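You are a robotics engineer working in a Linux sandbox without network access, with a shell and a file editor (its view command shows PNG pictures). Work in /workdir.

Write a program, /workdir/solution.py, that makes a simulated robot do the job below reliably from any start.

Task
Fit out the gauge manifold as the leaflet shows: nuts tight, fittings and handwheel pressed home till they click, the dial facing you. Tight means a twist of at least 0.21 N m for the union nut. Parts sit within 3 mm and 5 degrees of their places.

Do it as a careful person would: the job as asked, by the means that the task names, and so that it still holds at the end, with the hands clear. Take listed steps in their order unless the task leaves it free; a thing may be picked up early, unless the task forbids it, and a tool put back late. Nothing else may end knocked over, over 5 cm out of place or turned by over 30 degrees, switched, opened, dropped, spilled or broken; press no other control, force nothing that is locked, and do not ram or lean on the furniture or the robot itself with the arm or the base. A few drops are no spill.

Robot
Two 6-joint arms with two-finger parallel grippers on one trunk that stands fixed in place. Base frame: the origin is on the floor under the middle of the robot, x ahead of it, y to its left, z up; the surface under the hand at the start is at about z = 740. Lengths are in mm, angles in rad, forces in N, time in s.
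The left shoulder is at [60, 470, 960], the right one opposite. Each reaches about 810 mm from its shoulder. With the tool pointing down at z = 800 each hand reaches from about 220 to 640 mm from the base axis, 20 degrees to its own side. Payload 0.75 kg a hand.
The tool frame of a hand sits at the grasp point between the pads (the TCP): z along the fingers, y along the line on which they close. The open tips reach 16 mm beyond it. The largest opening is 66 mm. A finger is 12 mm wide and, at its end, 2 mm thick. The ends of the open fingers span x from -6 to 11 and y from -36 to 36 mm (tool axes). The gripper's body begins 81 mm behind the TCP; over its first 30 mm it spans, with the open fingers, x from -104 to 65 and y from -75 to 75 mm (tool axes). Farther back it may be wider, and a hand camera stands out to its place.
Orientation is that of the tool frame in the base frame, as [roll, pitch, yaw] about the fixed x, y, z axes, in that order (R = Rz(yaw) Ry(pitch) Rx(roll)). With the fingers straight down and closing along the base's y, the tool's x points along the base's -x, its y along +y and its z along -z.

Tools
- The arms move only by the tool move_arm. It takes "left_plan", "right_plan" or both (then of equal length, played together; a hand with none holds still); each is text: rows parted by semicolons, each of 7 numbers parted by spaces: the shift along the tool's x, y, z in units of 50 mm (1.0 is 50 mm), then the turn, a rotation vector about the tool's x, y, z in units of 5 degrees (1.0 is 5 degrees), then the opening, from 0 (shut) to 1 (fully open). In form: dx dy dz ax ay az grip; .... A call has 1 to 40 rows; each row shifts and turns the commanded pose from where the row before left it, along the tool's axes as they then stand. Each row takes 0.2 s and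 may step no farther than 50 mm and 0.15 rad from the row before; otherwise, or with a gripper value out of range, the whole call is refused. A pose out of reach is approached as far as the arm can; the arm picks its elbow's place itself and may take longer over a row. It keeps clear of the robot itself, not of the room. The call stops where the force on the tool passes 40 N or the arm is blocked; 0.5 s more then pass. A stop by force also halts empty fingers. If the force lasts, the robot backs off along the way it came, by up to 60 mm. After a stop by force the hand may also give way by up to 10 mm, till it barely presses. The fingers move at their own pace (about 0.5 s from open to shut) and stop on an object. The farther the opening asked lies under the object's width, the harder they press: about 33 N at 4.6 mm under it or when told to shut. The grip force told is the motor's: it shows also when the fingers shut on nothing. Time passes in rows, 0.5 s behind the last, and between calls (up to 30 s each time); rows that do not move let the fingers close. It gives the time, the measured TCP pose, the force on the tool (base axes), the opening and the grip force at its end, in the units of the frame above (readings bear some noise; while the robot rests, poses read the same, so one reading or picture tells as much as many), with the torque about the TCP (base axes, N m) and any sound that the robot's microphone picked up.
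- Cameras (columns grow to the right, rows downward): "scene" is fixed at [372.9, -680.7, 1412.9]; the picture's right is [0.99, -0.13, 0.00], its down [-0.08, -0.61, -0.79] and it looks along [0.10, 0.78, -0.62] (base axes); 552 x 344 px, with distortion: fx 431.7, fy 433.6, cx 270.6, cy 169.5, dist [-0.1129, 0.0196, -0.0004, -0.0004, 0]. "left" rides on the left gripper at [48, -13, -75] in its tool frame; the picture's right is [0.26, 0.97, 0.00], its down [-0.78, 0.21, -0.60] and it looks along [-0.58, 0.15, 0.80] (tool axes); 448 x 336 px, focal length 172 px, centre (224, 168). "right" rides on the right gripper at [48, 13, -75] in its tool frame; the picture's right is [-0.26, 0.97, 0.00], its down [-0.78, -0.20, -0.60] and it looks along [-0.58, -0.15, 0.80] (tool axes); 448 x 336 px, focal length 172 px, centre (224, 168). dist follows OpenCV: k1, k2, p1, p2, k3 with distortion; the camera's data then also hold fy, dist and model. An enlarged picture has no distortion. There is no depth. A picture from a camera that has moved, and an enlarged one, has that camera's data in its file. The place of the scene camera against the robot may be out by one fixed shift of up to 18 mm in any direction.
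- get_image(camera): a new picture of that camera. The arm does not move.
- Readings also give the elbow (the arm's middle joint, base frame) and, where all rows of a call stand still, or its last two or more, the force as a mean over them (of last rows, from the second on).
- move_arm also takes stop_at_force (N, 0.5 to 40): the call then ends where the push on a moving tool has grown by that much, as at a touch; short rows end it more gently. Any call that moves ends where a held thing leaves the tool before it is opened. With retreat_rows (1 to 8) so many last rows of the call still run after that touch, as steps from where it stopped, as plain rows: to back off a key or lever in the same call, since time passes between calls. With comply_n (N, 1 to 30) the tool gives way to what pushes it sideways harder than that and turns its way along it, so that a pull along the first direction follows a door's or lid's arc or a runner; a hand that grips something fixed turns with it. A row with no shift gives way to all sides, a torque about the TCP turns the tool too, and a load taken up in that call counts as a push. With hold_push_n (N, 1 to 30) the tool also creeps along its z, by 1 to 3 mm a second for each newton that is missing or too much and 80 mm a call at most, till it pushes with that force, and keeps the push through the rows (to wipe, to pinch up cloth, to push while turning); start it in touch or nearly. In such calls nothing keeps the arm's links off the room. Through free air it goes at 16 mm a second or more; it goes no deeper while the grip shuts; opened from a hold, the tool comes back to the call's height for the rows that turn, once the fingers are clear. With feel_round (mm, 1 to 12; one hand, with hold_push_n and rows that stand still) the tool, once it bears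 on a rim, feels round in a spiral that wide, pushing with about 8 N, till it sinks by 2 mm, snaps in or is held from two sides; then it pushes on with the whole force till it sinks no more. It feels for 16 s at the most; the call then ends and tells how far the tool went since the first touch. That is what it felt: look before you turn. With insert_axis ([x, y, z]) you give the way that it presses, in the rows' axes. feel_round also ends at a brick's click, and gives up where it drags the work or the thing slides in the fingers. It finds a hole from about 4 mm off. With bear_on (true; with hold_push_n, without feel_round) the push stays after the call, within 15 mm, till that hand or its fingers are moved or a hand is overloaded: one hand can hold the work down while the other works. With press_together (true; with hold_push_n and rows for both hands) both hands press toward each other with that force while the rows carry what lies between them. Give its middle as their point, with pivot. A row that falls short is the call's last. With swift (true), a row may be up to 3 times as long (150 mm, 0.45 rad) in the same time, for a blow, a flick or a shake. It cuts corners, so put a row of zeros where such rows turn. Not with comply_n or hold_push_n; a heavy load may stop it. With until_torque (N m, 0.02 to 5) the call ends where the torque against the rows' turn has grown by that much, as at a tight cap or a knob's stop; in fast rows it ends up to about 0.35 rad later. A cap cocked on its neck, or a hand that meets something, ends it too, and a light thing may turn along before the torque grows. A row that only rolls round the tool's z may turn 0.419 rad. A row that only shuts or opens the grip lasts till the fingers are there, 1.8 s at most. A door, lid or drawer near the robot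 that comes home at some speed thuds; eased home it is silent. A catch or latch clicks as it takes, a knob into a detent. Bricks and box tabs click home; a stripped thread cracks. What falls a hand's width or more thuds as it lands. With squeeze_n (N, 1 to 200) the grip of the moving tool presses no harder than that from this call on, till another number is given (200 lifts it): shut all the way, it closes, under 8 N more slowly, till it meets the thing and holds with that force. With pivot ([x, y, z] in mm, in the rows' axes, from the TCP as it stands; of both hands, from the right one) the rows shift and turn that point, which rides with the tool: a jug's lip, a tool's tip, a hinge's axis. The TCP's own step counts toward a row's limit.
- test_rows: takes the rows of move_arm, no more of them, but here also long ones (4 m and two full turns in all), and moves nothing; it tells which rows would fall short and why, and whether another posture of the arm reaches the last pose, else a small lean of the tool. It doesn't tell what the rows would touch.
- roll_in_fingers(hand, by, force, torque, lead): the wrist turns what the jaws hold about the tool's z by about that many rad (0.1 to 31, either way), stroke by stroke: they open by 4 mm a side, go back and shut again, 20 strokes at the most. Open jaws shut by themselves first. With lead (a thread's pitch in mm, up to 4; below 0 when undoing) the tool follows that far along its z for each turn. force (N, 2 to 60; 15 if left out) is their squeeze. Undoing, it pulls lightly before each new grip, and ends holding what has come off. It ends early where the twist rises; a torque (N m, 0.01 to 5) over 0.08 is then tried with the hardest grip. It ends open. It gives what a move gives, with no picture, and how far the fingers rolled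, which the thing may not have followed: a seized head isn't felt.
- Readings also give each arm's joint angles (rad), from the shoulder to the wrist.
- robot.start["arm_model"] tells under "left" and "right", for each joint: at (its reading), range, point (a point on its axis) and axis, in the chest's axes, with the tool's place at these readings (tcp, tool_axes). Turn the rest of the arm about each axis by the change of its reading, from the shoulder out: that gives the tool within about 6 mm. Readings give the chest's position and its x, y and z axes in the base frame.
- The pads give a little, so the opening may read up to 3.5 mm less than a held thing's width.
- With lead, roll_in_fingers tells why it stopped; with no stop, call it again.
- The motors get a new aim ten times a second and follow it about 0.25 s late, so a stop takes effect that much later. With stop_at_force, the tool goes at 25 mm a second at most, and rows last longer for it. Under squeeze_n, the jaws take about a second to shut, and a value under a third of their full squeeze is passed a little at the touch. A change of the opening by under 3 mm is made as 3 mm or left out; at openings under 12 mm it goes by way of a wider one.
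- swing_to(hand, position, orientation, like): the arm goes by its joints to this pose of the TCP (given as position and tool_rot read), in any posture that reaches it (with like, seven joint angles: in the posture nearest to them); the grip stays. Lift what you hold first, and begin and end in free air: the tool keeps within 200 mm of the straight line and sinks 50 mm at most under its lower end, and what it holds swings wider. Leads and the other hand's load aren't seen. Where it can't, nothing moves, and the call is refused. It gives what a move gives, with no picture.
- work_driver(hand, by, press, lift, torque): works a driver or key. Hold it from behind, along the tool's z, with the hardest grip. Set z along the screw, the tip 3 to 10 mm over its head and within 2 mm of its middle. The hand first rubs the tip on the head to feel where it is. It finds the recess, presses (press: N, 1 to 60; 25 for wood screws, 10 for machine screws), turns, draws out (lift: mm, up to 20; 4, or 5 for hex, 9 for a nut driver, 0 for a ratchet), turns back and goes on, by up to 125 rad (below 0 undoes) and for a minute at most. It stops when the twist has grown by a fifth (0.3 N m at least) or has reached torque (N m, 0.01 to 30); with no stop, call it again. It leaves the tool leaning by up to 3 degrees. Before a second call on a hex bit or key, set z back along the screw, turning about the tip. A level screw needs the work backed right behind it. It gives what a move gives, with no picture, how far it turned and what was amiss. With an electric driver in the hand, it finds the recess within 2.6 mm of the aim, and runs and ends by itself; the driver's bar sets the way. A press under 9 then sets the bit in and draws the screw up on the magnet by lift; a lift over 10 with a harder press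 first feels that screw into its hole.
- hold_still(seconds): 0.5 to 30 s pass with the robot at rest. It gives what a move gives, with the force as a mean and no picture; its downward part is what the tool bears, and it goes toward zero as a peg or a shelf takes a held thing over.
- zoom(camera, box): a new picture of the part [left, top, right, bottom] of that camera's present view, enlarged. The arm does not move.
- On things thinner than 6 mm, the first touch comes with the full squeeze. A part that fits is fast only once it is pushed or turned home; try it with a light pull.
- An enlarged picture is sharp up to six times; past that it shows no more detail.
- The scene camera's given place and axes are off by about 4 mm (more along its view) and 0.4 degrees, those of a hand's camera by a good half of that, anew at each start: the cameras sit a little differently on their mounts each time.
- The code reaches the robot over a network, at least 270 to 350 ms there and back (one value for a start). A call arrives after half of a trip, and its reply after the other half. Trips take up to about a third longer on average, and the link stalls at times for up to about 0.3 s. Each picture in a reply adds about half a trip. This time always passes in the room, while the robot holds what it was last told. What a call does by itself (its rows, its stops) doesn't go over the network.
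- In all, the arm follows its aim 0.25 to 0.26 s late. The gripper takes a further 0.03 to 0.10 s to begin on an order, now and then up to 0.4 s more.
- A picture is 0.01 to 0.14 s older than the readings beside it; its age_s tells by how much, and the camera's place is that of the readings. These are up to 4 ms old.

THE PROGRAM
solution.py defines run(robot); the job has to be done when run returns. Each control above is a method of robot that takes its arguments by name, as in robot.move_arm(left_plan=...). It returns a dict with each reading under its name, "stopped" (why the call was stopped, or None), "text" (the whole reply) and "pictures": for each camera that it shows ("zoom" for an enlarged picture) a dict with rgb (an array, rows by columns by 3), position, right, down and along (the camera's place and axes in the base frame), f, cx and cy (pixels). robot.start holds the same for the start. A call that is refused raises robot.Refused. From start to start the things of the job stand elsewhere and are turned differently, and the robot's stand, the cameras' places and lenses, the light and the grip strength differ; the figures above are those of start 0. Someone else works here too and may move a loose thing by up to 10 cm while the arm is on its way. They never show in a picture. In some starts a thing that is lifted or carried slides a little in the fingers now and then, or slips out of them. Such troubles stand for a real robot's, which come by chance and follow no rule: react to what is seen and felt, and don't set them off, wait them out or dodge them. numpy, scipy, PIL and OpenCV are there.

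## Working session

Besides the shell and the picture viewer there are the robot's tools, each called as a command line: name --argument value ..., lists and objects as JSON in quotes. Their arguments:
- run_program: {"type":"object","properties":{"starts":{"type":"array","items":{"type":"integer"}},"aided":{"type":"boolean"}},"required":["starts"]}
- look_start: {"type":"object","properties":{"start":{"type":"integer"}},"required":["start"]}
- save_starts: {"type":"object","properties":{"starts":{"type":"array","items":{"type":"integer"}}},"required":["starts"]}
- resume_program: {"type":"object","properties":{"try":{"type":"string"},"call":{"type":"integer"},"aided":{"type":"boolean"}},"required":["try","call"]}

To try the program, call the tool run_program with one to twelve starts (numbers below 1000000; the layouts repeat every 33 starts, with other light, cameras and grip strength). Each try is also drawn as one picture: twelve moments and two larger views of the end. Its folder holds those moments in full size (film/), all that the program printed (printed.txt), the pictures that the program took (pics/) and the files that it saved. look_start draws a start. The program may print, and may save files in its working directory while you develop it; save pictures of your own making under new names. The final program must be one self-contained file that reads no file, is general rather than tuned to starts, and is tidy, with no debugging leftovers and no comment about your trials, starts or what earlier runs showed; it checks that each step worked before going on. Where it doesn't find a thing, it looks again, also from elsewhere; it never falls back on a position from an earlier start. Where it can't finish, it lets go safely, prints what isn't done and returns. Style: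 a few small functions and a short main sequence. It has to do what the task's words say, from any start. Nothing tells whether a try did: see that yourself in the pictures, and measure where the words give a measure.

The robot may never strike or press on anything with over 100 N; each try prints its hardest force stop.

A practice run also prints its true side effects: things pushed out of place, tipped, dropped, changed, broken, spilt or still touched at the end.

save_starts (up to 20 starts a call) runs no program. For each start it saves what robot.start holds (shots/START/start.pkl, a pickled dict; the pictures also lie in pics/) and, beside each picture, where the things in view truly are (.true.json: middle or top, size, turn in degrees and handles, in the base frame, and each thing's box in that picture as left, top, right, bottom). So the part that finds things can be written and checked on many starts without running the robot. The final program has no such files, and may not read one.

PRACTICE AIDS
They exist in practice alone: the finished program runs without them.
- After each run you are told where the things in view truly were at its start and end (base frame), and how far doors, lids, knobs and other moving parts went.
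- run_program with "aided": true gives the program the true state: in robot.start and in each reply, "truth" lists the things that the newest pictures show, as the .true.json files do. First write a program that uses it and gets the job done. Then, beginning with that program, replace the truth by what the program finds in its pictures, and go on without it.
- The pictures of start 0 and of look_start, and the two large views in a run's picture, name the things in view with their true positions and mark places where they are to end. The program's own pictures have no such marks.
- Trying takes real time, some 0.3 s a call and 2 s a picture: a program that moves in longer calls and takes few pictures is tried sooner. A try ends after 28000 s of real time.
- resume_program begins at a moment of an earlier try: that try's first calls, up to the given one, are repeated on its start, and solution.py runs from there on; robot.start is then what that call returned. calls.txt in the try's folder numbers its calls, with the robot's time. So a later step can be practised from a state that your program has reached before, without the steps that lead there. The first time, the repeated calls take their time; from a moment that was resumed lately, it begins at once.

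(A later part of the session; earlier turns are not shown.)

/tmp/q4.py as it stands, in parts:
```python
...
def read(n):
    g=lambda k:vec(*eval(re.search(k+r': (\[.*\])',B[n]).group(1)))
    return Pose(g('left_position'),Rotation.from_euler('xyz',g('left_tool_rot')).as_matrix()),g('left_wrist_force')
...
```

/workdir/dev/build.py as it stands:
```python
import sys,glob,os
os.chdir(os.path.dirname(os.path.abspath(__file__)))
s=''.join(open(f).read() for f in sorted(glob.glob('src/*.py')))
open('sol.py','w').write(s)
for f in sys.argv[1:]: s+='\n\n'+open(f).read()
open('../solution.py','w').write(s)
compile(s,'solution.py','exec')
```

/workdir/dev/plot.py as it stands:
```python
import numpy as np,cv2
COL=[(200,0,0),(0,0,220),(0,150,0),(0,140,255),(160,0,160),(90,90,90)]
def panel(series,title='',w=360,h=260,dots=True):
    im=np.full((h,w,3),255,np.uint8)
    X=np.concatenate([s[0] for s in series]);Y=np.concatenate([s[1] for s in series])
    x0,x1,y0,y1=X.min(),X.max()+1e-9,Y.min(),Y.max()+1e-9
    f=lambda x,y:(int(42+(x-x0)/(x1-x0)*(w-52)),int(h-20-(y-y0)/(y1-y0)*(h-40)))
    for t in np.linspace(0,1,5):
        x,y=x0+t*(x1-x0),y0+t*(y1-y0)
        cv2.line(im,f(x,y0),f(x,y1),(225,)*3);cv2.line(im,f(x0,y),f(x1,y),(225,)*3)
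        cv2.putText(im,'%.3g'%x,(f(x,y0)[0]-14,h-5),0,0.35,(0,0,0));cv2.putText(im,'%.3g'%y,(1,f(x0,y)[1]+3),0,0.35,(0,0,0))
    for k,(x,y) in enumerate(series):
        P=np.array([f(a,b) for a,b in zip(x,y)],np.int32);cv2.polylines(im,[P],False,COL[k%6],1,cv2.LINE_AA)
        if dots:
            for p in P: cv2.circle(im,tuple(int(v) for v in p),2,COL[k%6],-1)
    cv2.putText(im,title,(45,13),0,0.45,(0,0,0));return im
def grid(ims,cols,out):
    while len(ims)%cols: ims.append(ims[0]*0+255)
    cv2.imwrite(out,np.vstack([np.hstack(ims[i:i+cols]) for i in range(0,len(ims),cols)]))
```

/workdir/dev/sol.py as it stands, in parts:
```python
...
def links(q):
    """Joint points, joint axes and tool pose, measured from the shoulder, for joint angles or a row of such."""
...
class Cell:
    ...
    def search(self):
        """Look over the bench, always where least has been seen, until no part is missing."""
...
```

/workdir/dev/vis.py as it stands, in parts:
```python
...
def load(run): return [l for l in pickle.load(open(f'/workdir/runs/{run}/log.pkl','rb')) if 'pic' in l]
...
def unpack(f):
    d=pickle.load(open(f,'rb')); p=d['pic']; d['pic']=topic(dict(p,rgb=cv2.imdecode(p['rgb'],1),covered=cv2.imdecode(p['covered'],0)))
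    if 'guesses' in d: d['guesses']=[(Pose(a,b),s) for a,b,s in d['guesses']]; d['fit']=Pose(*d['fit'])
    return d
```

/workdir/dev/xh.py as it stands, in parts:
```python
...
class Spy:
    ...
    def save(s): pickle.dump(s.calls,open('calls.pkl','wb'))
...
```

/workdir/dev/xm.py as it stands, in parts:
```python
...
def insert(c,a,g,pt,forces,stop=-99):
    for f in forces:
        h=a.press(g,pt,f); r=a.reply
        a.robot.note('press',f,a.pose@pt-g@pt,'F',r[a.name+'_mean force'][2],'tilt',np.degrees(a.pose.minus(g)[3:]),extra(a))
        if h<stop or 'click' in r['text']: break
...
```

```bash
cd /workdir/dev; cat lg.sh sp.py lk.py | head -70; grep -n "vent" ../runs/036_start69/log.txt | head -20
```

```text
#!/bin/bash
# lg.sh run from-call to-call : compact log
awk -v a=$2 -v b=${3:-99999} '{n=substr($1,2)+0} n>=a&&n<=b' /workdir/runs/$1/log.txt | sed -E 's/stopped in row [0-9]+ \((left|right) hand\): //; s/the force on the tool passed its limit at/FORCE/; s/ \(the readings are from after the stop\)//; s/; the commanded pose is now the measured one//' | awk '{ if (length($0)>230) print substr($0,1,120) " ... " substr($0,length($0)-104); else print }'
import sys,re
# sp.py run from to : compact spy lines
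t=open(f'/workdir/runs/{sys.argv[1]}/spy.txt').read(); a,b=int(sys.argv[2]),int(sys.argv[3])
for blk in re.split(r'\n(?=#\d+ )','\n'+t)[1:]:
    n=int(blk.split()[0][1:])
    if not a<=n<=b: continue
    L=blk.split('\n'); side='left' if 'left' in L[0] else 'right'
    g=lambda k:next((l.split(': ',1)[1].replace(' ','') for l in L if l.startswith(f'{side}_{k}')),'')
    if 'move_arm' not in L[0] and 'swing' not in L[0]: print(L[0][:24]); continue
    goal=next((l for l in L if l.startswith('>> goal')),''); goal=re.sub(r'\s+',' ',goal[goal.find('miss'):]).replace('[ ','[')
    ex=' '.join(l for l in L[1:] if not l.startswith(('left','right','chest','t:','stops so','>>')))[:150]
    print(f'#{n}',side[0],re.search(r'(\d+) rows',L[0]).group(1) if 'rows' in L[0] else '',g('position'),'F',g('wrist_force'),'w',g('grip_width'),goal if len(sys.argv)>4 else goal[goal.find('reach'):],ex)
import sys,glob,cv2
sys.path.insert(0,'/workdir/dev'); from plot import grid
# lk.py cols scale run:n,n,n-m ...
ims=[]; s=float(sys.argv[2])
for a in sys.argv[3:]:
    run,ns=a.split(':'); F=sorted(glob.glob(f'/workdir/runs/{run}/looks/*.jpg'))
    for n in ns.split(','):
        if n[0].isdigit(): lo,hi=(list(map(int,n.split('-')))*2)[:2]; sel=[f for f in F if lo<=int(f.split('/')[-1][:4])<=hi]
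        else: sel=[f for f in F if n in f.split('/')[-1]]
        ims+=[cv2.resize(cv2.imread(f),(int(448*s),int(336*s)),interpolation=cv2.INTER_AREA) for f in sel]
grid(ims,int(sys.argv[1]),'/tmp/a.png')
70:#180 STEP 2 ferrule vent real 402s
187:#1020 STEP 6 nut vent real 1377s
230:#1280 STEP 9 vent None real 1735s
231:#1280 CARRY vent [110.0,-110.0,4.0] tilt 0 right cost 45 cant 0 tool 44/44 reach 539/542 to [0.0,-12.0,38.0]
234:#1288 look vent n91 s0.87 True at [112.0,-109.3,4.4] moved [2.0,0.7,0.4] tilt 1.1 
236:#1312 hand vent n91 s0.87 moved(tool) [2.1,-0.6,-1.5] [0.3,2.2,-0.3] w 23.7
238:#1316 hand vent n95 s0.92 moved(tool) [0.1,-1.4,0.0] [1.1,-0.4,-1.1] w 23.7
241:#1334 hand vent n44 s0.36 moved(tool) [13.0,-11.5,-11.4] [12.8,15.6,-2.6] w 26.3
244:#1369 look vent n26 s0.28 False at [0.1,-12.5,38.8] moved [0.1,-0.5,0.8] tilt 7.7 
246:#1375 look vent n33 s0.34 False at [0.9,-13.1,39.1] moved [0.9,-1.1,1.1] tilt 3.7 
247:#1377 look vent n34 s0.35 False at [-0.1,-12.2,38.9] moved [-0.1,-0.2,0.9] tilt 3.4 
249:#1381 look vent n35 s0.36 False at [0.9,-12.7,39.4] moved [0.9,-0.7,1.4] tilt 3.4 
251:#1383 look vent n30 s0.31 False at [0.7,-12.4,39.6] moved [0.7,-0.4,1.6] tilt 3.3 
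252:#1384 spot [67.3,45.9] vent n64 s0.56 [9.1,49.5,7.2] tilt 84 missing ['vent']
254:#1388 look vent n28 s0.29 False at [0.2,-11.6,39.4] moved [0.2,0.4,1.4] tilt 2.7 
255:#1389 look vent n15 s0.15 False at [110.2,-110.2,2.3] moved [0.2,-0.2,-1.7] tilt 3.8 
256:#1390 spot [68.4,52.8] vent n68 s0.65 [11.4,56.5,6.4] tilt 87 missing []
258:#1390 CARRY vent [11.4,56.5,6.4] tilt 87 left cost 65 cant 0 tool 9/11 reach 540/487 to [-132.6,-60.2,7.6]
261:#1398 look vent n54 s0.43 False at [19.3,69.9,4.2] moved [7.9,13.4,-2.1] tilt 84.6 
263:#1404 look vent n44 s0.30 False at [16.1,54.7,6.5] moved [4.7,-1.8,0.1] tilt 86.8 
```

```bash
cd /workdir/dev; awk '/^#886 /,/^#893 /' ../runs/036_start77/spy.txt | grep -v '^left\|^chest\|elbow' | cut -c1-220
```

```text
#886 move_arm {'right_plan': '9 rows'}
t: 1632.6
right_position: [469.7, 22.8, 875.7]
right_tool_rot: [-3.105, 0.548, -2.232]
right_wrist_force: [12.6, 4.8, 3.1]
right_ft_torque: [-0.68, -0.12, -0.01]
right_grip_width: 23.5
right_finger_force: 32.7
right_joint angles: [0.885, 0.764, 0.0, 1.11, -0.035, 0.721, 0.003]
right joints allow a turn about the tool's z of: [2.967, -2.967]
>> goal [52.06 41.88 63.94 -1.   40.91  1.07] miss [-1.38  1.87 -0.36 -0.99  0.38 -0.88] read-aim [-1.39  1.52 -0.71 -0.89  0.73 -1.05] sense [ 0  1  1 -1 -1  1] reach 542
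#887 get_image {'camera': 'right'}
>> sight (63, np.float64(0.64), '[0.1,0.0,-0.2]', '[0.0,0.0,-0.1]')
#888 zoom {'camera': 'right', 'box': [98, 18, 331, 193]}
>> hand vent n88 s0.87 moved(tool) [0.3,-1.3,-0.1] [1.1,0.2,-0.7] w 23.5
#889 move_arm {'right_plan': '2 rows'}
t: 1635.6
right_position: [471.8, 22.2, 867.6]
right_tool_rot: [-3.14, 0.574, -2.269]
right_wrist_force: [16.3, 6.4, 0.7]
right_ft_torque: [-0.75, -0.26, 0.06]
right_grip_width: 23.8
right_finger_force: 32.6
right_joint angles: [0.874, 0.763, 0.0, 1.148, -0.007, 0.656, 0.007]
right joints allow a turn about the tool's z of: [2.967, -2.967]
>> goal [51.56 43.75 65.67  0.96 37.39  0.19] miss [-1.44 -0.02  0.11 -1.34  0.2   0.21] read-aim [-1.54  2.3  -0.42 -1.93  0.75 -0.72] sense [ 1  0  1  1 -1  0] reach 537
#890 move_arm {'right_plan': '2 rows'}
t: 1636.9
right_position: [471.4, 22.5, 867.7]
right_tool_rot: [3.135, 0.574, -2.276]
right_wrist_force: [10.3, -4.7, -2.8]
right_ft_torque: [-0.8, -0.34, 0.04]
right_grip_width: 23.8
right_finger_force: 32.6
right_joint angles: [0.874, 0.763, 0.0, 1.148, 0.003, 0.656, 0.003]
right joints allow a turn about the tool's z of: [2.967, -2.967]
>> goal [51.6  43.73 65.78  0.96 37.22  0.4 ] miss [-1.52 -0.   -0.   -0.77  0.37 -0.21] read-aim [-2.34  2.54 -0.25 -2.04  1.01 -0.89] sense [ 1  0  0  1 -1  0] reach 538
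#891 move_arm {'right_plan': '2 rows'}
t: 1638.2
right_position: [468.4, 26.8, 869.0]
right_tool_rot: [3.133, 0.585, -2.269]
right_wrist_force: [16.2, 1.2, -2.8]
right_ft_torque: [-0.81, -0.41, 0.04]
right_grip_width: 24.9
right_finger_force: 32.7
right_joint angles: [0.881, 0.763, 0.0, 1.148, 0.005, 0.646, 0.003]
right joints allow a turn about the tool's z of: [2.967, -2.967]
>> goal [51.61 43.72 65.78  0.96 37.22  0.19] miss [-1.11 -0.01 -0.   -0.66 -0.21 -0.01] read-aim [-2.69  2.6  -0.19 -2.31  0.62 -0.9 ] sense [ 1  0  0  1 -1  0] reach 538
#892 move_arm {'right_plan': '2 rows'}
t: 1640.2
right_position: [436.8, 51.8, 870.2]
right_tool_rot: [3.082, 0.586, -2.266]
right_wrist_force: [4.3, 6.6, 1.4]
right_ft_torque: [-0.23, 0.15, -0.01]
right_grip_width: 0.0
right_finger_force: 26.1
right_joint angles: [0.937, 0.761, 0.0, 1.15, 0.042, 0.642, 0.017]
right joints allow a turn about the tool's z of: [2.967, -2.967]
stopped in row 2 (right hand): the held thing left the tool; the commanded pose is now the measured one
>> !! Upset stopped in row 2 (right hand): the held thing left the tool; the commanded pose is now the measured one
>> recover 
#893 move_arm {'right_plan': '2 rows'}
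```

```bash
cd /workdir/dev; ./lg.sh 036_start69 1280 1392; python3 sp.py 036_start69 1313 1368 v
```

```text
#1280 look hose n122 s0.81 True at [-0.3,-77.2,37.1] moved [-0.3,0.8,-0.9] tilt 0.8 
#1280 carried True
#1280 STEP 9 vent None real 1735s
#1280 CARRY vent [110.0,-110.0,4.0] tilt 0 right cost 45 cant 0 tool 44/44 reach 539/542 to [0.0,-12.0,38.0]
#1281 reset left  [0.6,-0.2,1.4] w 26.6 
#1283 reset right  [-1.1,-0.7,-4.0] w 40.3 
#1288 look vent n91 s0.87 True at [112.0,-109.3,4.4] moved [2.0,0.7,0.4] tilt 1.1 
#1310 draw 0.7@-0/1.0 1.6@-2/0.6 3.3@-3/0.8 3.3@-2/0.4 5.1@-3/0.5 5.2@-2/0.7 6.3@-3/0.6 7.5@-4/1.5 13.8@-6/2.7 17.0@-3/2.3 17.3@-2/0.7 18.3@-3/0.7 20.2@-4/1.6 20.1@-2/1.1 21.3@-4/1.1 27.5@-5/3.2
#1312 hand vent n91 s0.87 moved(tool) [2.1,-0.6,-1.5] [0.3,2.2,-0.3] w 23.7
#1313 reset right held [-0.1,-0.4,0.1] w 23.7 
#1316 hand vent n95 s0.92 moved(tool) [0.1,-1.4,0.0] [1.1,-0.4,-1.1] w 23.7
#1326 settle 10 [2.3,-1.0,3.9]
#1331 push False 26.5@0/3.1 26.6@0/3.1 26.6@1/3.1 18.5@2/12.8
#1334 hand vent n44 s0.36 moved(tool) [13.0,-11.5,-11.4] [12.8,15.6,-2.6] w 26.3
#1344 settle 10 [-0.5,0.1,-1.1]
#1365 push False 31.6@0/0.9 30.6@1/0.2 29.4@1/0.3 27.7@1/0.9 26.0@1/0.8 25.0@1/0.6 24.5@1/0.6 23.7@1/0.6 22.3@1/0.0 18.6@1/1.4 15.2@1/1.6 14.7@1/0.4 13.4@1/0.1 9.6@1/1.3 7.7@1/1.0 7.7@1/0.5 5.1@2/1.0 2.6@2/1.7 0.2@2/1.5 -2.6@2/2.1
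#1369 look vent n26 s0.28 False at [0.1,-12.5,38.8] moved [0.1,-0.5,0.8] tilt 7.7 
#1370 reset right  [0.5,-0.1,0.9] w 34.0 
#1375 look vent n33 s0.34 False at [0.9,-13.1,39.1] moved [0.9,-1.1,1.1] tilt 3.7 
#1377 look vent n34 s0.35 False at [-0.1,-12.2,38.9] moved [-0.1,-0.2,0.9] tilt 3.4 
#1378 reset right  [-0.4,-0.8,-1.6] w 65.9 
#1381 look vent n35 s0.36 False at [0.9,-12.7,39.4] moved [0.9,-0.7,1.4] tilt 3.4 
#1381 carried False
#1383 look vent n30 s0.31 False at [0.7,-12.4,39.6] moved [0.7,-0.4,1.6] tilt 3.3 
#1384 spot [67.3,45.9] vent n64 s0.56 [9.1,49.5,7.2] tilt 84 missing ['vent']
#1385 reset right  [0.3,-1.4,-0.6] w 65.9 
#1388 look vent n28 s0.29 False at [0.2,-11.6,39.4] moved [0.2,0.4,1.4] tilt 2.7 
#1389 look vent n15 s0.15 False at [110.2,-110.2,2.3] moved [0.2,-0.2,-1.7] tilt 3.8 
#1390 spot [68.4,52.8] vent n68 s0.65 [11.4,56.5,6.4] tilt 87 missing []
#1390 searched d110,-40 s110,100 h-134,-121 v11,56 missing []
#1390 CARRY vent [11.4,56.5,6.4] tilt 87 left cost 65 cant 0 tool 9/11 reach 540/487 to [-132.6,-60.2,7.6]
#1391 reset right  [-0.6,-1.2,-0.5] w 65.9 
#1313 r  [567.3,-14.8,850.6] F [4.3,4.0,2.9] w 23.7  
#1314 r 9 [470.2,69.4,876.4] F [5.2,-2.8,2.7] w 23.7 miss [-1.47 1.47 0.15 -0.67 0.38 -0.63] read-aim [-1.47 1.12 -0.2 -0.57 0.73 -0.8 ] sense [0 1 1 -1 -1 1] reach 539 
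#1315 get_image {'camera
#1316 zoom {'camera': 'r
#1317 r 2 [471.6,70.5,876.7] F [10.7,2.9,-1.1] w 23.7 miss [-1.37 0.02 0.54 -1.03 -0.25 -0.52] read-aim [-1.47 1.94 0.51 -1.47 0.29 -0.66] sense [1 0 0 1 -1 -1] reach 540 
#1318 r 2 [471.3,71.2,877.2] F [5.1,-7.2,-4.6] w 24.1 miss [-1.45 -0. 0. -0.51 0.44 -0.34] read-aim [-2.23 2.18 0.56 -1.46 0.85 -1.12] sense [1 0 0 1 -1 0] reach 540 
#1319 r 2 [468.7,74.7,878.5] F [10.3,-4.4,-2.7] w 24.8 miss [-1.03 -0.01 -0.01 -0.45 0.04 -0.41] read-aim [-2.54 2.24 0.57 -1.65 0.68 -1.16] sense [1 0 0 1 -1 1] reach 540 
#1320 r 2 [457.6,83.9,879.8] F [3.0,-6.8,-3.9] w 26.6 miss [-0.03 -0.02 -0.02 0.63 -0.25 -0.11] read-aim [-2.06 2.24 0.56 -0.95 0.41 -1.15] sense [1 0 0 0 -1 0] reach 540 
#1321 r 2 [456.8,84.5,880.0] F [9.2,0.9,-3.6] w 26.6 miss [0.2 -0.01 -0. -0.14 -0.26 0.33] read-aim [-1.65 2.24 0.55 -1.07 0.07 -0.78] sense [-1 0 0 0 1 0] reach 540 
#1322 r 2 [456.6,84.6,880.2] F [8.2,0.8,-3.5] w 26.6 miss [0.21 -0.07 0.02 -0.1 -0.27 0.01] read-aim [-1.54 2.17 0.57 -1.15 -0.07 -0.76] sense [-1 0 0 0 1 0] reach 540 
#1323 r 2 [456.5,84.7,880.3] F [12.2,7.9,-1.5] w 26.6 miss [0.2 -0. -0. 0.1 -0.29 -0.13] read-aim [-1.44 2.16 0.57 -1.05 -0.22 -0.89] sense [-1 0 0 0 1 0] reach 540 
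#1324 r 2 [456.4,84.5,880.5] F [5.9,-0.7,-3.4] w 26.6 miss [0.11 -0. 0.01 0.8 -0.27 -0.8 ] read-aim [-1.43 2.16 0.59 -0.25 -0.35 -1.69] sense [-1 0 0 0 1 0] reach 540 
#1325 r 2 [456.5,84.3,880.8] F [6.7,0.0,-3.9] w 26.6 miss [0.09 -0.05 -0. 0.92 -0.14 -1.03] read-aim [-1.39 2.11 0.58 -0.31 -0.36 -1.98] sense [-1 0 0 -1 1 1] reach 540 
#1326 r 2 [456.1,83.7,880.4] F [4.5,-2.7,-3.9] w 26.6 miss [0.11 -0.03 -0.03 0.52 0.19 -0.24] read-aim [-1.33 2.08 0.56 -0.25 -0.09 -1.71] sense [-1 0 0 -1 1 1] reach 540 
#1327 r 2 [456.6,84.2,880.6] F [2.5,-4.6,4.4] w 26.6 miss [0.26 -0.07 0. -0.12 -0.12 0.4 ] read-aim [-1.12 0.31 0.56 -0.45 -0.11 -1.19] sense [-1 1 0 0 -1 0] reach 540 
#1328 r 2 [456.8,84.2,880.6] F [-1.7,-11.4,2.8] w 26.6 miss [0.25 -0.02 -0.08 -0.05 -0.1 0.19] read-aim [-1.13 0.36 0.48 -0.51 -0.29 -0.97] sense [-1 1 0 0 1 0] reach 540 
#1329 r 2 [456.5,84.1,880.5] F [5.3,0.6,5.8] w 26.6 miss [0.26 -0.02 -0.1 0.04 0.02 -0.18] read-aim [-1.13 0.21 0.27 -0.44 -0.39 -1.14] sense [-1 1 0 0 1 0] reach 540 
#1330 r 2 [447.7,86.6,872.6] F [-6.6,-10.5,1.2] w 26.3 miss [0.96 0.43 -0.02 -0.17 0.85 1.09] read-aim [-0.42 0.52 0.14 -0.58 0.22 -0.05] sense [-1 1 0 0 1 0] reach 540 
#1331 r 2 [445.2,89.5,872.7] F [6.2,6.8,0.1] w 26.3 miss [0.3 0.03 0.01 0.12 -0.28 0.29] read-aim [-0.19 1.65 0.37 -0.53 0.46 0.24] sense [0 0 0 0 0 0] reach 540 
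#1332 r 8 [441.1,90.8,880.8] F [5.3,8.6,-6.6] w 26.3 miss [1.45 0.78 0.08 0.88 0.73 0.95] read-aim [0.07 3.47 0.31 0.37 0.54 -0.3 ] sense [-1 -1 -1 -1 1 -1] reach 542 
#1333 get_image {'camera
#1334 zoom {'camera': 'r
#1335 r 2 [449.9,88.4,885.9] F [6.3,9.3,-3.6] w 26.3 miss [0.83 -0.22 0.01 -0.16 0.19 1.29] read-aim [0.18 2.44 0.14 -0.23 0.56 0.51] sense [-1 0 0 -1 -1 -1] reach 541 
#1336 r 2 [453.5,86.1,884.6] F [3.7,5.9,3.7] w 26.3 miss [0.47 -0.19 0.39 0. -0.4 0.55] read-aim [0.23 0.59 0.47 -0.29 0.07 0.42] sense [-1 1 0 0 -1 -1] reach 541 
#1337 r 2 [455.7,83.9,883.8] F [2.5,2.3,0.0] w 26.3 miss [0.22 -0. 0.18 0.18 -0.11 -0.11] read-aim [0.22 1.39 0.64 -0.14 0.16 0.19] sense [-1 0 0 0 -1 0] reach 541 
#1338 r 2 [457.4,82.9,884.0] F [-1.0,-0.8,-2.0] w 26.3 miss [0.2 -0.06 0.04 -0.89 0.06 0.72] read-aim [0.31 1.57 0.67 -1.03 0.28 0.88] sense [-1 0 0 0 -1 0] reach 541 
#1339 r 2 [457.9,83.6,885.1] F [4.0,7.9,-0.5] w 26.3 miss [0.06 -0. 0. -0.02 -0.32 0.47] read-aim [0.27 1.64 0.67 -0.36 -0.08 0.61] sense [-1 0 0 1 -1 -1] reach 541 
#1340 r 2 [458.6,82.5,884.3] F [-1.2,0.0,2.7] w 26.3 miss [-0.01 -0.04 -0. -0.06 -0.01 -0.23] read-aim [0.22 0.64 0.66 -0.35 -0.13 0.26] sense [-1 1 0 0 1 0] reach 541 
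#1341 r 2 [458.3,81.9,883.6] F [0.4,2.2,-1.5] w 26.3 miss [-0.04 0.06 -0.03 -0.12 0.17 0.22] read-aim [-0.01 1.51 0.63 -0.45 0.05 0.45] sense [1 0 0 0 1 0] reach 541 
#1342 r 2 [458.2,82.3,884.0] F [-2.8,-4.4,-1.6] w 26.3 miss [-0.04 -0.07 0.02 0.17 0.18 -0.01] read-aim [-0.03 1.68 0.65 -0.28 0.34 0.43] sense [1 0 0 0 -1 0] reach 541 
#1343 r 2 [457.8,82.6,884.6] F [-6.6,-8.4,-3.3] w 26.3 miss [0. 0. -0.03 0.22 0.06 -0.12] read-aim [0.05 1.75 0.62 -0.06 0.31 0.31] sense [0 0 0 0 -1 0] reach 541 
#1344 r 2 [458.8,82.6,885.1] F [-4.7,-4.3,-1.7] w 26.3 miss [-0.07 -0.02 -0.03 0.3 -0.01 -0.5 ] read-aim [0.12 1.76 0.59 0.25 0.22 -0.2 ] sense [-1 0 0 0 0 0] reach 541 
#1345 r 2 [458.9,82.8,885.3] F [-8.2,-11.8,1.9] w 26.3 miss [-0.03 -0.05 -0.09 -0.11 0. 0.01] read-aim [-0.07 0.61 0.5 0.14 0.22 -0.19] sense [1 1 0 0 0 0] reach 541 
#1346 r 2 [458.6,82.8,884.5] F [-4.9,-5.7,1.3] w 26.3 miss [0.02 0.02 -0.03 -0.19 -0.04 0.34] read-aim [-0.03 0.54 0.36 -0.02 -0.18 0.15] sense [1 1 0 0 1 0] reach 541 
#1347 r 2 [458.2,82.8,883.4] F [-2.5,-2.2,2.5] w 26.3 miss [0.01 0.02 -0. 0.18 0.01 -0.34] read-aim [0.05 0.53 0.36 0.17 -0.1 -0.19] sense [0 1 0 0 0 0] reach 541 
#1348 r 2 [458.8,82.0,881.4] F [-5.5,-7.4,2.0] w 26.3 miss [-0.12 0.04 0.01 0.39 0.08 -0.41] read-aim [0.03 0.55 0.37 0.56 0.14 -0.61] sense [-1 1 0 0 -1 0] reach 541 
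#1349 r 2 [458.0,82.5,880.1] F [-5.5,-8.0,2.7] w 26.3 miss [-0.07 0.02 -0.01 0.16 0.22 0.64] read-aim [-0.11 0.53 0.36 0.03 0.28 0.04] sense [1 1 0 -1 -1 0] reach 541 
#1350 r 2 [458.0,82.4,878.8] F [-3.1,-4.6,2.5] w 26.3 miss [0.01 -0.03 0. -0. 0.19 -0. ] read-aim [-0.04 0.48 0.36 -0.04 0.25 0.04] sense [0 1 0 0 -1 0] reach 541 
#1351 r 2 [458.4,83.2,878.3] F [0.1,-0.2,4.8] w 26.3 miss [0. -0.17 0. 0.16 -0.02 -0.12] read-aim [-0.02 0.35 0.36 0.1 0.04 -0.09] sense [0 1 0 0 -1 0] reach 541 
#1352 r 2 [458.7,83.0,877.5] F [-1.6,1.0,3.5] w 26.3 miss [-0.05 -0.14 0.02 0.41 -0.08 -0.52] read-aim [0.1 0.38 0.38 0.51 -0.01 -0.6 ] sense [-1 1 0 0 -1 0] reach 541 
#1353 r 2 [458.5,82.8,876.3] F [-4.7,-5.4,2.2] w 26.3 miss [-0.14 -0.13 0.08 0.65 -0.02 -0. ] read-aim [-0.18 0.38 0.46 0.52 -0.11 -0.6 ] sense [1 1 0 -1 0 0] reach 541 
#1354 r 2 [457.9,82.1,872.6] F [-10.6,-14.5,0.8] w 26.3 miss [-0.14 0.03 -0.01 0.57 0.4 0.01] read-aim [-0.19 0.54 0.45 0.45 0.46 -0.59] sense [1 1 0 -1 -1 0] reach 541 
#1355 r 2 [458.0,82.1,869.2] F [-5.6,-7.9,3.1] w 26.3 miss [-0.13 0.02 -0.1 0.57 0.56 -0.01] read-aim [-0.17 0.53 0.35 0.44 0.62 -0.6 ] sense [1 1 0 -1 -1 0] reach 541 
#1356 r 2 [458.8,83.2,868.7] F [1.2,-0.3,2.8] w 26.3 miss [-0.12 -0.17 0.01 0.62 0.02 -0.01] read-aim [-0.16 0.34 0.37 0.49 0.08 -0.61] sense [1 1 0 -1 -1 0] reach 541 
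#1357 r 2 [458.5,83.0,867.5] F [-3.8,-4.8,2.0] w 26.3 miss [-0.11 -0.12 -0. 0.52 0.07 0.02] read-aim [-0.15 0.4 0.36 0.39 0.14 -0.59] sense [1 1 0 -1 -1 0] reach 541 
#1358 r 2 [458.1,82.5,863.6] F [-8.9,-10.4,1.8] w 26.3 miss [0. 0.05 -0.01 -0.02 0.32 0.1 ] read-aim [-0.08 0.56 0.35 0.31 0.38 -0.5 ] sense [0 1 0 0 -1 0] reach 541 
#1359 r 2 [458.7,82.5,861.8] F [-8.1,-10.1,3.7] w 26.3 miss [-0.02 -0.11 0. -0.01 0.33 -0.17] read-aim [-0.08 0.4 0.35 0.28 0.39 -0.67] sense [0 1 0 0 -1 0] reach 541 
#1360 r 2 [459.1,82.8,861.6] F [-5.5,-7.1,4.2] w 26.3 miss [-0.04 -0.23 -0.09 0.02 0.33 -0.1 ] read-aim [-0.09 0.29 0.26 0.29 0.39 -0.77] sense [1 1 0 0 -1 0] reach 541 
#1361 r 2 [459.7,82.1,859.0] F [-4.0,-6.6,4.1] w 26.3 miss [-0.14 -0.03 -0.01 0.38 0.2 -0.19] read-aim [-0.18 0.34 0.15 0.7 0.04 -0.96] sense [1 1 0 0 -1 0] reach 541 
#1362 r 2 [459.5,81.5,856.3] F [-2.3,-4.0,5.2] w 26.3 miss [-0.24 -0.09 0.02 0.74 0.41 -0.1 ] read-aim [-0.29 0.28 0.17 0.65 0.25 -1.05] sense [1 1 0 -1 -1 0] reach 541 
#1363 r 2 [459.7,81.9,854.1] F [-3.5,-5.5,5.0] w 26.3 miss [-0.24 -0.08 -0.02 0.7 0.41 -0. ] read-aim [-0.28 0.29 0.15 0.61 0.25 -1.05] sense [1 1 0 -1 -1 0] reach 541 
#1364 r 2 [459.2,80.4,851.3] F [14.1,17.1,-3.3] w 26.3 miss [-0.26 -0.06 -0.04 0.64 0.57 0.09] read-aim [-0.3 2.61 -0.49 0.54 0.41 -0.96] sense [1 -1 1 -1 -1 0] reach 536 
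#1365 r 2 [458.7,81.2,851.8] F [6.0,6.3,-0.6] w 26.3 miss [0.1 -0.03 0.1 -0.46 -0.29 0.68] read-aim [-0.13 2.07 -0. -0.05 0.5 -0.28] sense [0 0 0 0 0 0] reach 537 
#1366 r 2 [459.0,82.0,852.8] F [3.5,3.2,-2.6] w 34.0  
#1367 r 4 [458.8,79.3,868.3] F [-1.0,-0.1,-7.7] w 34.0 miss [-0.16 0.22 0.55 0.96 -0.11 -0.91] read-aim [0. 3.19 0.81 0.8 -0.03 -0.87] sense [-1 -1 -1 -1 1 1] reach 539 
#1368 get_image {'camera
```

```bash
cd /workdir/dev; cat vis.py | head -40; python3 - <<'E'
import pickle,cv2,numpy as np,glob
from plot import grid
ims=[]
for r,ns in (('036_start77',(887,)),('036_start69',(1315,))):
    for n in ns:
        d=pickle.load(open(f'/workdir/runs/{r}/looks/{n:04d}_wide.pkl','rb'))
        im=cv2.imdecode(d['pic']['rgb'],1)[...,::-1]
        ims.append(cv2.resize(cv2.rotate(np.ascontiguousarray(im),cv2.ROTATE_180),(672,504)))
        f=glob.glob(f'/workdir/runs/{r}/looks/{n+1:04d}_hand*.jpg')[0]
        ims.append(cv2.resize(cv2.imread(f),(672,504)))
grid(ims,2,'/tmp/a.png')
E
```

```text
import pickle,cv2,numpy as np,sys
sys.path.insert(0,'/workdir/dev')
from sol import *
import sol
from plot import grid
np.set_printoptions(precision=2,suppress=True,linewidth=170)
def load(run): return [l for l in pickle.load(open(f'/workdir/runs/{run}/log.pkl','rb')) if 'pic' in l]
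def topic(d):
    p=Picture(dict(rgb=d['rgb'],f=d['f'],cx=d['centre'][0]+.5,cy=d['centre'][1]+.5,right=d['R'][:,0],down=d['R'][:,1],along=d['R'][:,2],position=d['p']))
    p.covered=d['covered']; return p
def draw(pic,items,text='',s=1.0,crop=None,rot=True):
    im=(255*(pic.rgb[...,::-1]/255.)**0.7).astype(np.uint8); im=cv2.resize(im,None,fx=s,fy=s,interpolation=cv2.INTER_AREA if s<1 else cv2.INTER_CUBIC)
    for kind,pose,col in items:
        e=part_edges(kind,pose.inv()@pic.pose.p); uv=pic.project(pose@e[:,0]); uv=uv[pic.shows(uv)]
        for u,v in (uv+.5)*s-.5: cv2.circle(im,(int(u*16),int(v*16)),14,col,-1,cv2.LINE_AA,4)
    if rot: im=cv2.rotate(im,cv2.ROTATE_180)
    if crop: im=im[:,int(crop[0]*s):int(crop[1]*s)].copy()
    cv2.putText(im,text,(3,12),0,0.42,(0,255,255)); return im
NAMES={'nozzle':'hose','fitting':'vent','gauge':'dial'}
def kind_of(n): n=n.split()[-1]; return NAMES.get(n,n)
def unpack(f):
    d=pickle.load(open(f,'rb')); p=d['pic']; d['pic']=topic(dict(p,rgb=cv2.imdecode(p['rgb'],1),covered=cv2.imdecode(p['covered'],0)))
    if 'guesses' in d: d['guesses']=[(Pose(a,b),s) for a,b,s in d['guesses']]; d['fit']=Pose(*d['fit'])
    return d
```

View /tmp/a.png

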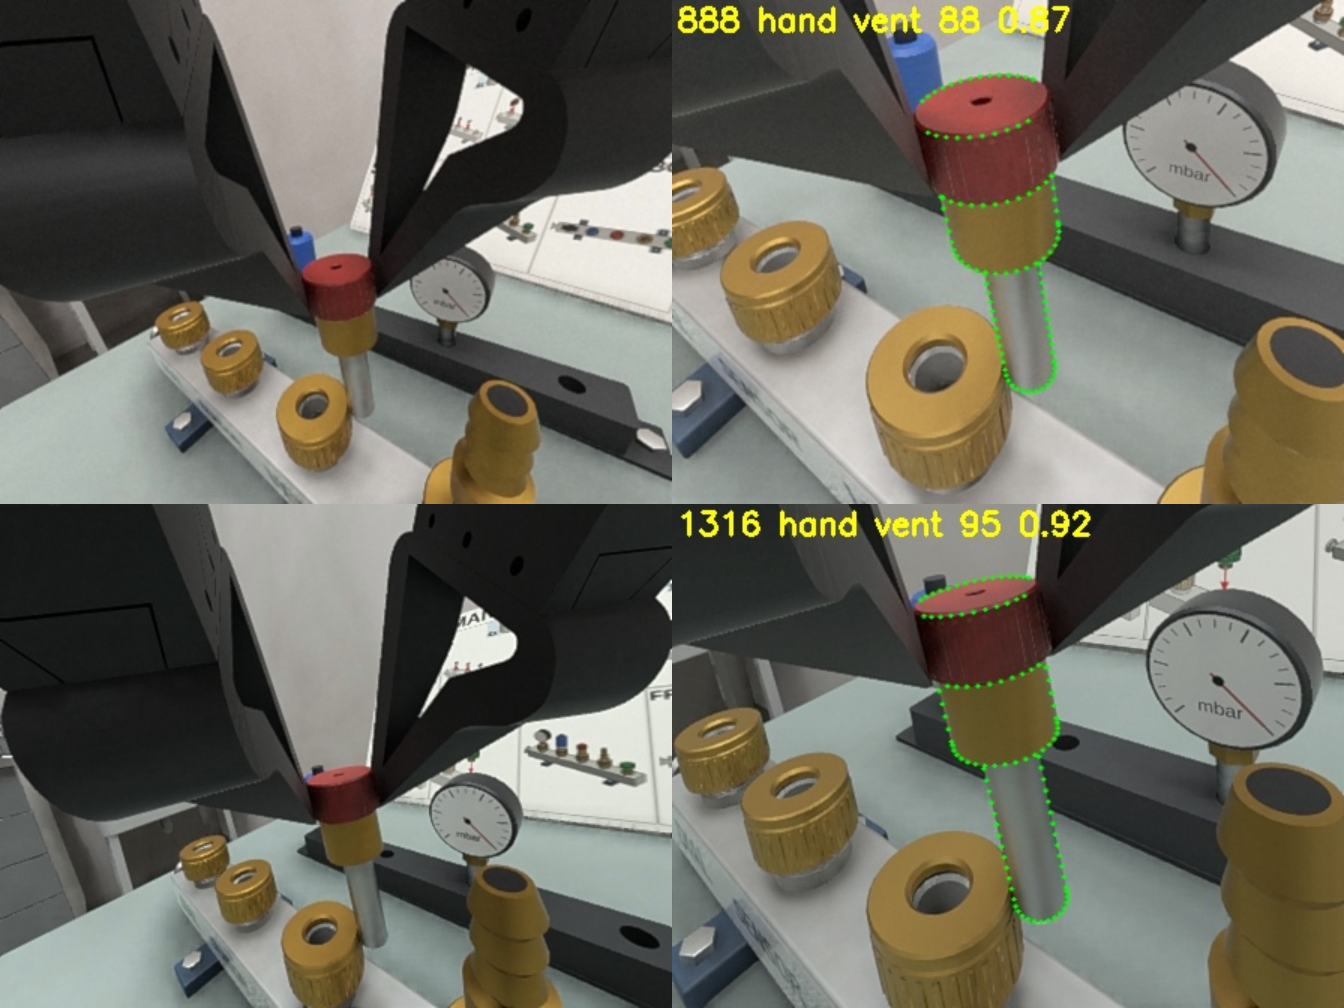

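```bash
cd /workdir/dev; python3 build.py >/dev/null; python3 - <<'E'
from vis import *
import glob
for r,n in (('036_start77',888),('036_start69',1316),('036_start77',884),('036_start69',1312)):
    d=unpack(glob.glob(f'/workdir/runs/{r}/looks/{n:04d}_hand*.pkl')[0]); print(r,n,d['fit'].p,d['fit'].R[:,2])
E
awk '/^#883 /,/^#886 /' ../runs/036_start77/spy.txt | grep 'goal\|right_joint\|^#'
```

```text
036_start77 888 [ 13.38 -28.76  60.97] [-0.01  0.06  1.  ]
036_start69 1316 [ 13.94 -29.22  60.58] [-0.02  0.05  1.  ]
036_start77 884 [ 112.74 -109.68   32.15] [-0.  0.  1.]
036_start69 1312 [ 112.27 -108.62   35.09] [0.01 0.   1.  ]
#883 move_arm {'right_plan': '4 rows'}
right_joint angles: [0.668, 0.831, 0.0, 1.096, 0.035, 0.635, -0.08]
>> goal [38.3  46.93 62.55  2.15 36.55 -4.62] miss [ 0.01  0.66  0.24 -0.15 -0.17  0.03] read-aim [-0.05  3.31  0.73 -0.02  0.09 -0.32] sense [ 0 -1 -1 -1  1  1] reach 547
#884 zoom {'camera': 'right', 'box': [98, 19, 332, 194]}
#885 swing_to {'hand': 'right', 'position': [570.7753976298831, -61.16712203940057, 855.7582137315114], 'orientation': [-3.1268416230157214, 0.5971803510085043, -2.4100645798212526], 'like': [0.668, 0.831, 0.0, 1.096, 0.035, 0.635, -0.08]}
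right_joint angles: [0.668, 0.829, 0.0, 1.096, 0.033, 0.635, -0.08]
#886 move_arm {'right_plan': '9 rows'}
```

```bash
cd /workdir/dev; cat > t_sag.py <<'E'
import re,glob,sys,numpy as np
from sol import *
np.set_printoptions(precision=2,suppress=True,linewidth=170)
rows=[]
for f in sorted(glob.glob('/workdir/runs/03[56]_*/spy.txt')):
    t=open(f).read(); last={}
    for blk in re.split(r'\n(?=#\d+ )','\n'+t)[1:]:
        L=blk.split('\n'); m=re.search(r'(\d+) rows',L[0])
        g=next((l for l in L if l.startswith('>> goal')),None)
        if not(m and g): continue
        side=0 if 'left' in L[0] else 1
        v=[np.array(x.split(),float) for x in re.findall(r'\[([^\]]*)\]',g)]
        q=v[0]+v[1]; prev=last.get(side,q); last[side]=q
        rows.append(np.r_[int(f.split('start')[1].split('/')[0]),side,int(m.group(1)),q,v[1],v[2],v[3],q-prev,int(L[0].split()[0][1:])])
np.save('/tmp/sag.npy',np.array(rows)); print(len(rows))
E
python3 t_sag.py; python3 - <<'E'
import numpy as np,sys
sys.path.insert(0,'/workdir/dev')
from sol import *
np.set_printoptions(precision=2,suppress=True,linewidth=170)
A=np.load('/tmp/sag.npy'); st,side,n=A[:,0],A[:,1],A[:,2]; q=A[:,3:9]; miss=A[:,9:15]; ra=A[:,15:21]; se=A[:,21:27]; dq=A[:,27:33]
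P,_,T=links(np.radians(q)); rad=lambda p:np.hypot(p[:,0],p[:,1])
el,wr,tc=rad(P[2]),rad(P[3]),rad(T.p)
for j,arm in ((1,wr),(2,wr-el)):
  print('joint',j)
  for s in (-1,1):
    m=(n>=4)&(se[:,j]==s)&(dq[:,j]*s>1.5)
    for lo in range(150,600,50) if j==1 else range(100,320,40):
        k=m&(arm>=lo)&(arm<lo+(50 if j==1 else 40))
        if k.sum()>10: print(s,lo,k.sum(),'read-aim',np.percentile(ra[k,j],[5,25,50,75,95]),'miss',np.percentile(miss[k,j],[5,50,95]))
E
```

```text
19520
joint 1
-1 350 60 read-aim [0.98 1.37 2.08 2.31 2.6 ] miss [-0.57 -0.28  0.16]
-1 400 86 read-aim [1.24 2.22 2.37 2.49 2.72] miss [-0.44 -0.11  0.27]
-1 450 72 read-aim [0.83 2.25 2.5  2.78 3.07] miss [-0.47  0.04  0.43]
-1 500 219 read-aim [1.21 2.55 2.71 2.92 3.18] miss [-0.46  0.11  0.87]
-1 550 49 read-aim [2.23 2.63 2.94 3.1  3.46] miss [-0.31  0.13  0.86]
1 300 20 read-aim [-0.12  0.01  0.13  0.28  0.36] miss [-0.28  0.07  0.46]
1 350 44 read-aim [-0.76  0.01  0.15  0.23  0.32] miss [-0.27  0.01  0.46]
1 400 92 read-aim [-1.    0.    0.17  0.28  0.46] miss [-0.18  0.17  0.66]
1 450 93 read-aim [-1.05  0.08  0.22  0.36  0.54] miss [-0.18  0.18  0.77]
1 500 422 read-aim [-1.16  0.12  0.31  0.47  0.8 ] miss [-0.34  0.15  0.87]
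1 550 341 read-aim [-1.01  0.17  0.35  0.55  0.91] miss [-0.33  0.21  1.02]
joint 2
-1 180 26 read-aim [0.33 0.57 0.67 0.81 1.08] miss [-0.15  0.21  0.68]
-1 220 44 read-aim [0.26 0.46 0.8  0.99 1.25] miss [-0.23  0.39  0.88]
-1 260 339 read-aim [-0.64  0.28  0.64  1.1   1.82] miss [-1.02  0.19  1.09]
1 100 251 read-aim [-0.55 -0.22 -0.06  0.08  0.34] miss [-0.95  0.01  0.54]
1 180 30 read-aim [-0.51 -0.23 -0.07  0.1   0.26] miss [-0.59 -0.    0.48]
1 220 116 read-aim [-0.5  -0.19 -0.07  0.12  0.45] miss [-0.61  0.14  0.61]
1 260 328 read-aim [-0.88 -0.3  -0.04  0.21  0.73] miss [-0.67  0.01  0.72]
```

```bash
cd /workdir/dev; python3 - <<'E'
import numpy as np,sys
sys.path.insert(0,'/workdir/dev')
from sol import *
np.set_printoptions(precision=2,suppress=True,linewidth=170)
A=np.load('/tmp/sag.npy'); A=A[A[:,0]>60]; st,side,n=A[:,0],A[:,1],A[:,2]; q=A[:,3:9]; miss=A[:,9:15]; ra=A[:,15:21]; se=A[:,21:27]; dq=A[:,27:33]
P,_,T=links(np.radians(q)); rad=lambda p:np.hypot(p[:,0],p[:,1])
el,wr,tc=rad(P[2]),rad(P[3]),rad(T.p)
for j in range(6):
  print('joint',j)
  for s in (-1,1):
    k=(n>=4)&(se[:,j]==s)&(dq[:,j]*s>1.5)&(wr>450)
    print(s,k.sum(),'read-aim',np.percentile(ra[k,j],[5,25,50,75,95]),'miss',np.percentile(miss[k,j],[5,50,95]))
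for s0 in np.unique(st):
  for sd in (0,1):
    o=[]
    for j in (1,2,4):
      for s in (-1,1):
        k=(st==s0)&(side==sd)&(n>=4)&(se[:,j]==s)&(dq[:,j]*s>1.5)&(wr>450); o.append(np.median(ra[k,j]) if k.any() else np.nan)
    print(s0,sd,np.array(o))
E
```

```text
joint 0
-1 194 read-aim [-0.    0.08  0.16  0.23  0.35] miss [-0.09  0.03  0.17]
1 170 read-aim [-0.44 -0.36 -0.25 -0.15 -0.01] miss [-0.35 -0.18  0.08]
joint 1
-1 160 read-aim [2.35 2.6  2.75 2.96 3.25] miss [-0.25  0.17  1.06]
1 420 read-aim [-0.05  0.21  0.33  0.51  0.83] miss [-0.2   0.35  0.95]
joint 2
-1 195 read-aim [-0.24  0.38  0.66  0.97  1.48] miss [-0.82  0.31  1.12]
1 147 read-aim [-0.67 -0.22  0.    0.18  0.56] miss [-0.58  0.15  0.77]
joint 3
-1 221 read-aim [-0.26 -0.05  0.09  0.26  0.51] miss [-0.19  0.43  1.21]
1 240 read-aim [-0.51 -0.36 -0.23 -0.11  0.04] miss [-0.41 -0.06  0.27]
joint 4
-1 343 read-aim [-0.17  0.08  0.32  0.55  0.86] miss [-0.48 -0.02  0.54]
1 284 read-aim [-0.61 -0.29 -0.04  0.23  0.57] miss [-0.71 -0.11  0.56]
joint 5
-1 455 read-aim [-0.21  0.07  0.2   0.35  0.56] miss [-0.32  0.01  0.37]
1 386 read-aim [-0.73 -0.49 -0.29 -0.11  0.14] miss [-0.59 -0.17  0.31]
67.0 0 [ 2.63  0.33  0.54 -0.17  0.65  0.4 ]
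67.0 1 [2.87 0.26 0.65 0.   0.45 0.27]
68.0 0 [ nan 0.41 0.71 0.19 0.21 0.17]
68.0 1 [ 2.85  0.28  0.85  0.01  0.38 -0.12]
69.0 0 [ 2.59  0.33  0.73  0.12  0.33 -0.1 ]
69.0 1 [ 3.02  0.28  0.78 -0.09  0.26  0.15]
70.0 0 [ 2.72  0.26  0.64  0.    0.44 -0.07]
70.0 1 [ 3.38  0.78 -0.19 -0.81  0.45  0.46]
74.0 0 [ 2.66  0.38  0.69  0.01  0.2  -0.15]
74.0 1 [ 2.77  0.35  0.87  0.12  0.3  -0.26]
75.0 0 [ 2.82  0.43  0.65 -0.1   0.24 -0.02]
75.0 1 [ 3.    0.34  0.84 -0.01  0.35 -0.04]
76.0 0 [ 2.79  0.49  0.24 -0.13  0.33 -0.09]
76.0 1 [ 2.71  0.45  0.77  0.07  0.23 -0.07]
77.0 0 [ 2.98  0.32  0.63 -0.04  0.12 -0.24]
77.0 1 [ 2.71  0.33  0.96  0.04  0.25 -0.09]
78.0 0 [ 2.65  0.38  0.64 -0.2   0.3   0.01]
78.0 1 [ 2.72  0.36  0.5   0.09  0.56 -0.02]
79.0 0 [ 2.71  0.18  0.67  0.12  0.33 -0.17]
79.0 1 [ 2.87  0.41  0.52 -0.56  0.57  0.4 ]
82.0 0 [ 2.62  0.31  0.47 -0.33  0.24  0.05]
82.0 1 [ 2.98  0.53  0.47 -0.42  0.35 -0.15]
85.0 0 [ 2.43 -0.04  1.25  0.38  0.04 -0.48]
85.0 1 [ 3.08  0.72  0.   -0.31  0.4   0.22]
```

```bash
cd /workdir/runs; grep -H " hand " 03[56]*/log.txt | awk '{split($5,a,"s"); split($4,b,"n"); if (a[2]<=0.7 || b[2]<25) print}' | sed 's/\/log.txt//' | cut -c1-130; grep -h " hand " 03[56]*/log.txt | wc -l
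```

```text
035_start33:#611 hand nut n49 s0.32 moved(tool) [-5.6,0.8,-2.9] [-0.9,0.1,-0.0] w 30.4
035_start35:#897 hand dial n46 s0.68 moved(tool) [-0.5,-0.2,-0.2] [0.2,-0.5,-0.1] w 47.6
035_start38:#728 hand hose n113 s0.70 moved(tool) [-0.7,0.3,1.7] [-0.3,-1.2,0.2] w 16.8
035_start40:#981 hand handwheel n67 s0.66 moved(tool) [-0.1,-0.1,-0.1] [0.2,-0.2,0.2] w 30.3
035_start50:#1003 hand handwheel n80 s0.70 moved(tool) [0.0,0.1,-0.3] [-0.1,-0.2,0.0] w 30.5
036_start69:#1334 hand vent n44 s0.36 moved(tool) [13.0,-11.5,-11.4] [12.8,15.6,-2.6] w 26.3
036_start70:#211 hand ferrule n30 s0.38 moved(tool) [-13.1,-0.6,4.5] [1.8,2.5,-0.1] w 14.7
036_start74:#592 hand nut n53 s0.32 moved(tool) [-7.7,-0.2,8.3] [-5.3,7.4,0.4] w 31.2
036_start76:#590 hand nut n67 s0.48 moved(tool) [-5.3,-0.5,-7.1] [5.7,-6.3,-0.0] w 30.4
036_start77:#579 hand nut n68 s0.50 moved(tool) [-10.6,-0.1,7.7] [0.3,22.0,0.0] w 30.5
036_start82:#204 hand ferrule n23 s0.30 moved(tool) [-0.6,-0.1,-3.5] [0.1,-5.6,-0.0] w 15.1
036_start85:#240 hand ferrule n42 s0.48 moved(tool) [-1.1,0.1,0.7] [0.1,-0.5,0.0] w 14.7
036_start85:#1013 hand handwheel n78 s0.70 moved(tool) [0.2,-0.1,0.4] [0.1,0.0,-1.4] w 30.4
036_start85:#1016 hand handwheel n78 s0.70 moved(tool) [0.1,-0.0,0.5] [0.1,-0.1,-0.6] w 30.2
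749
```

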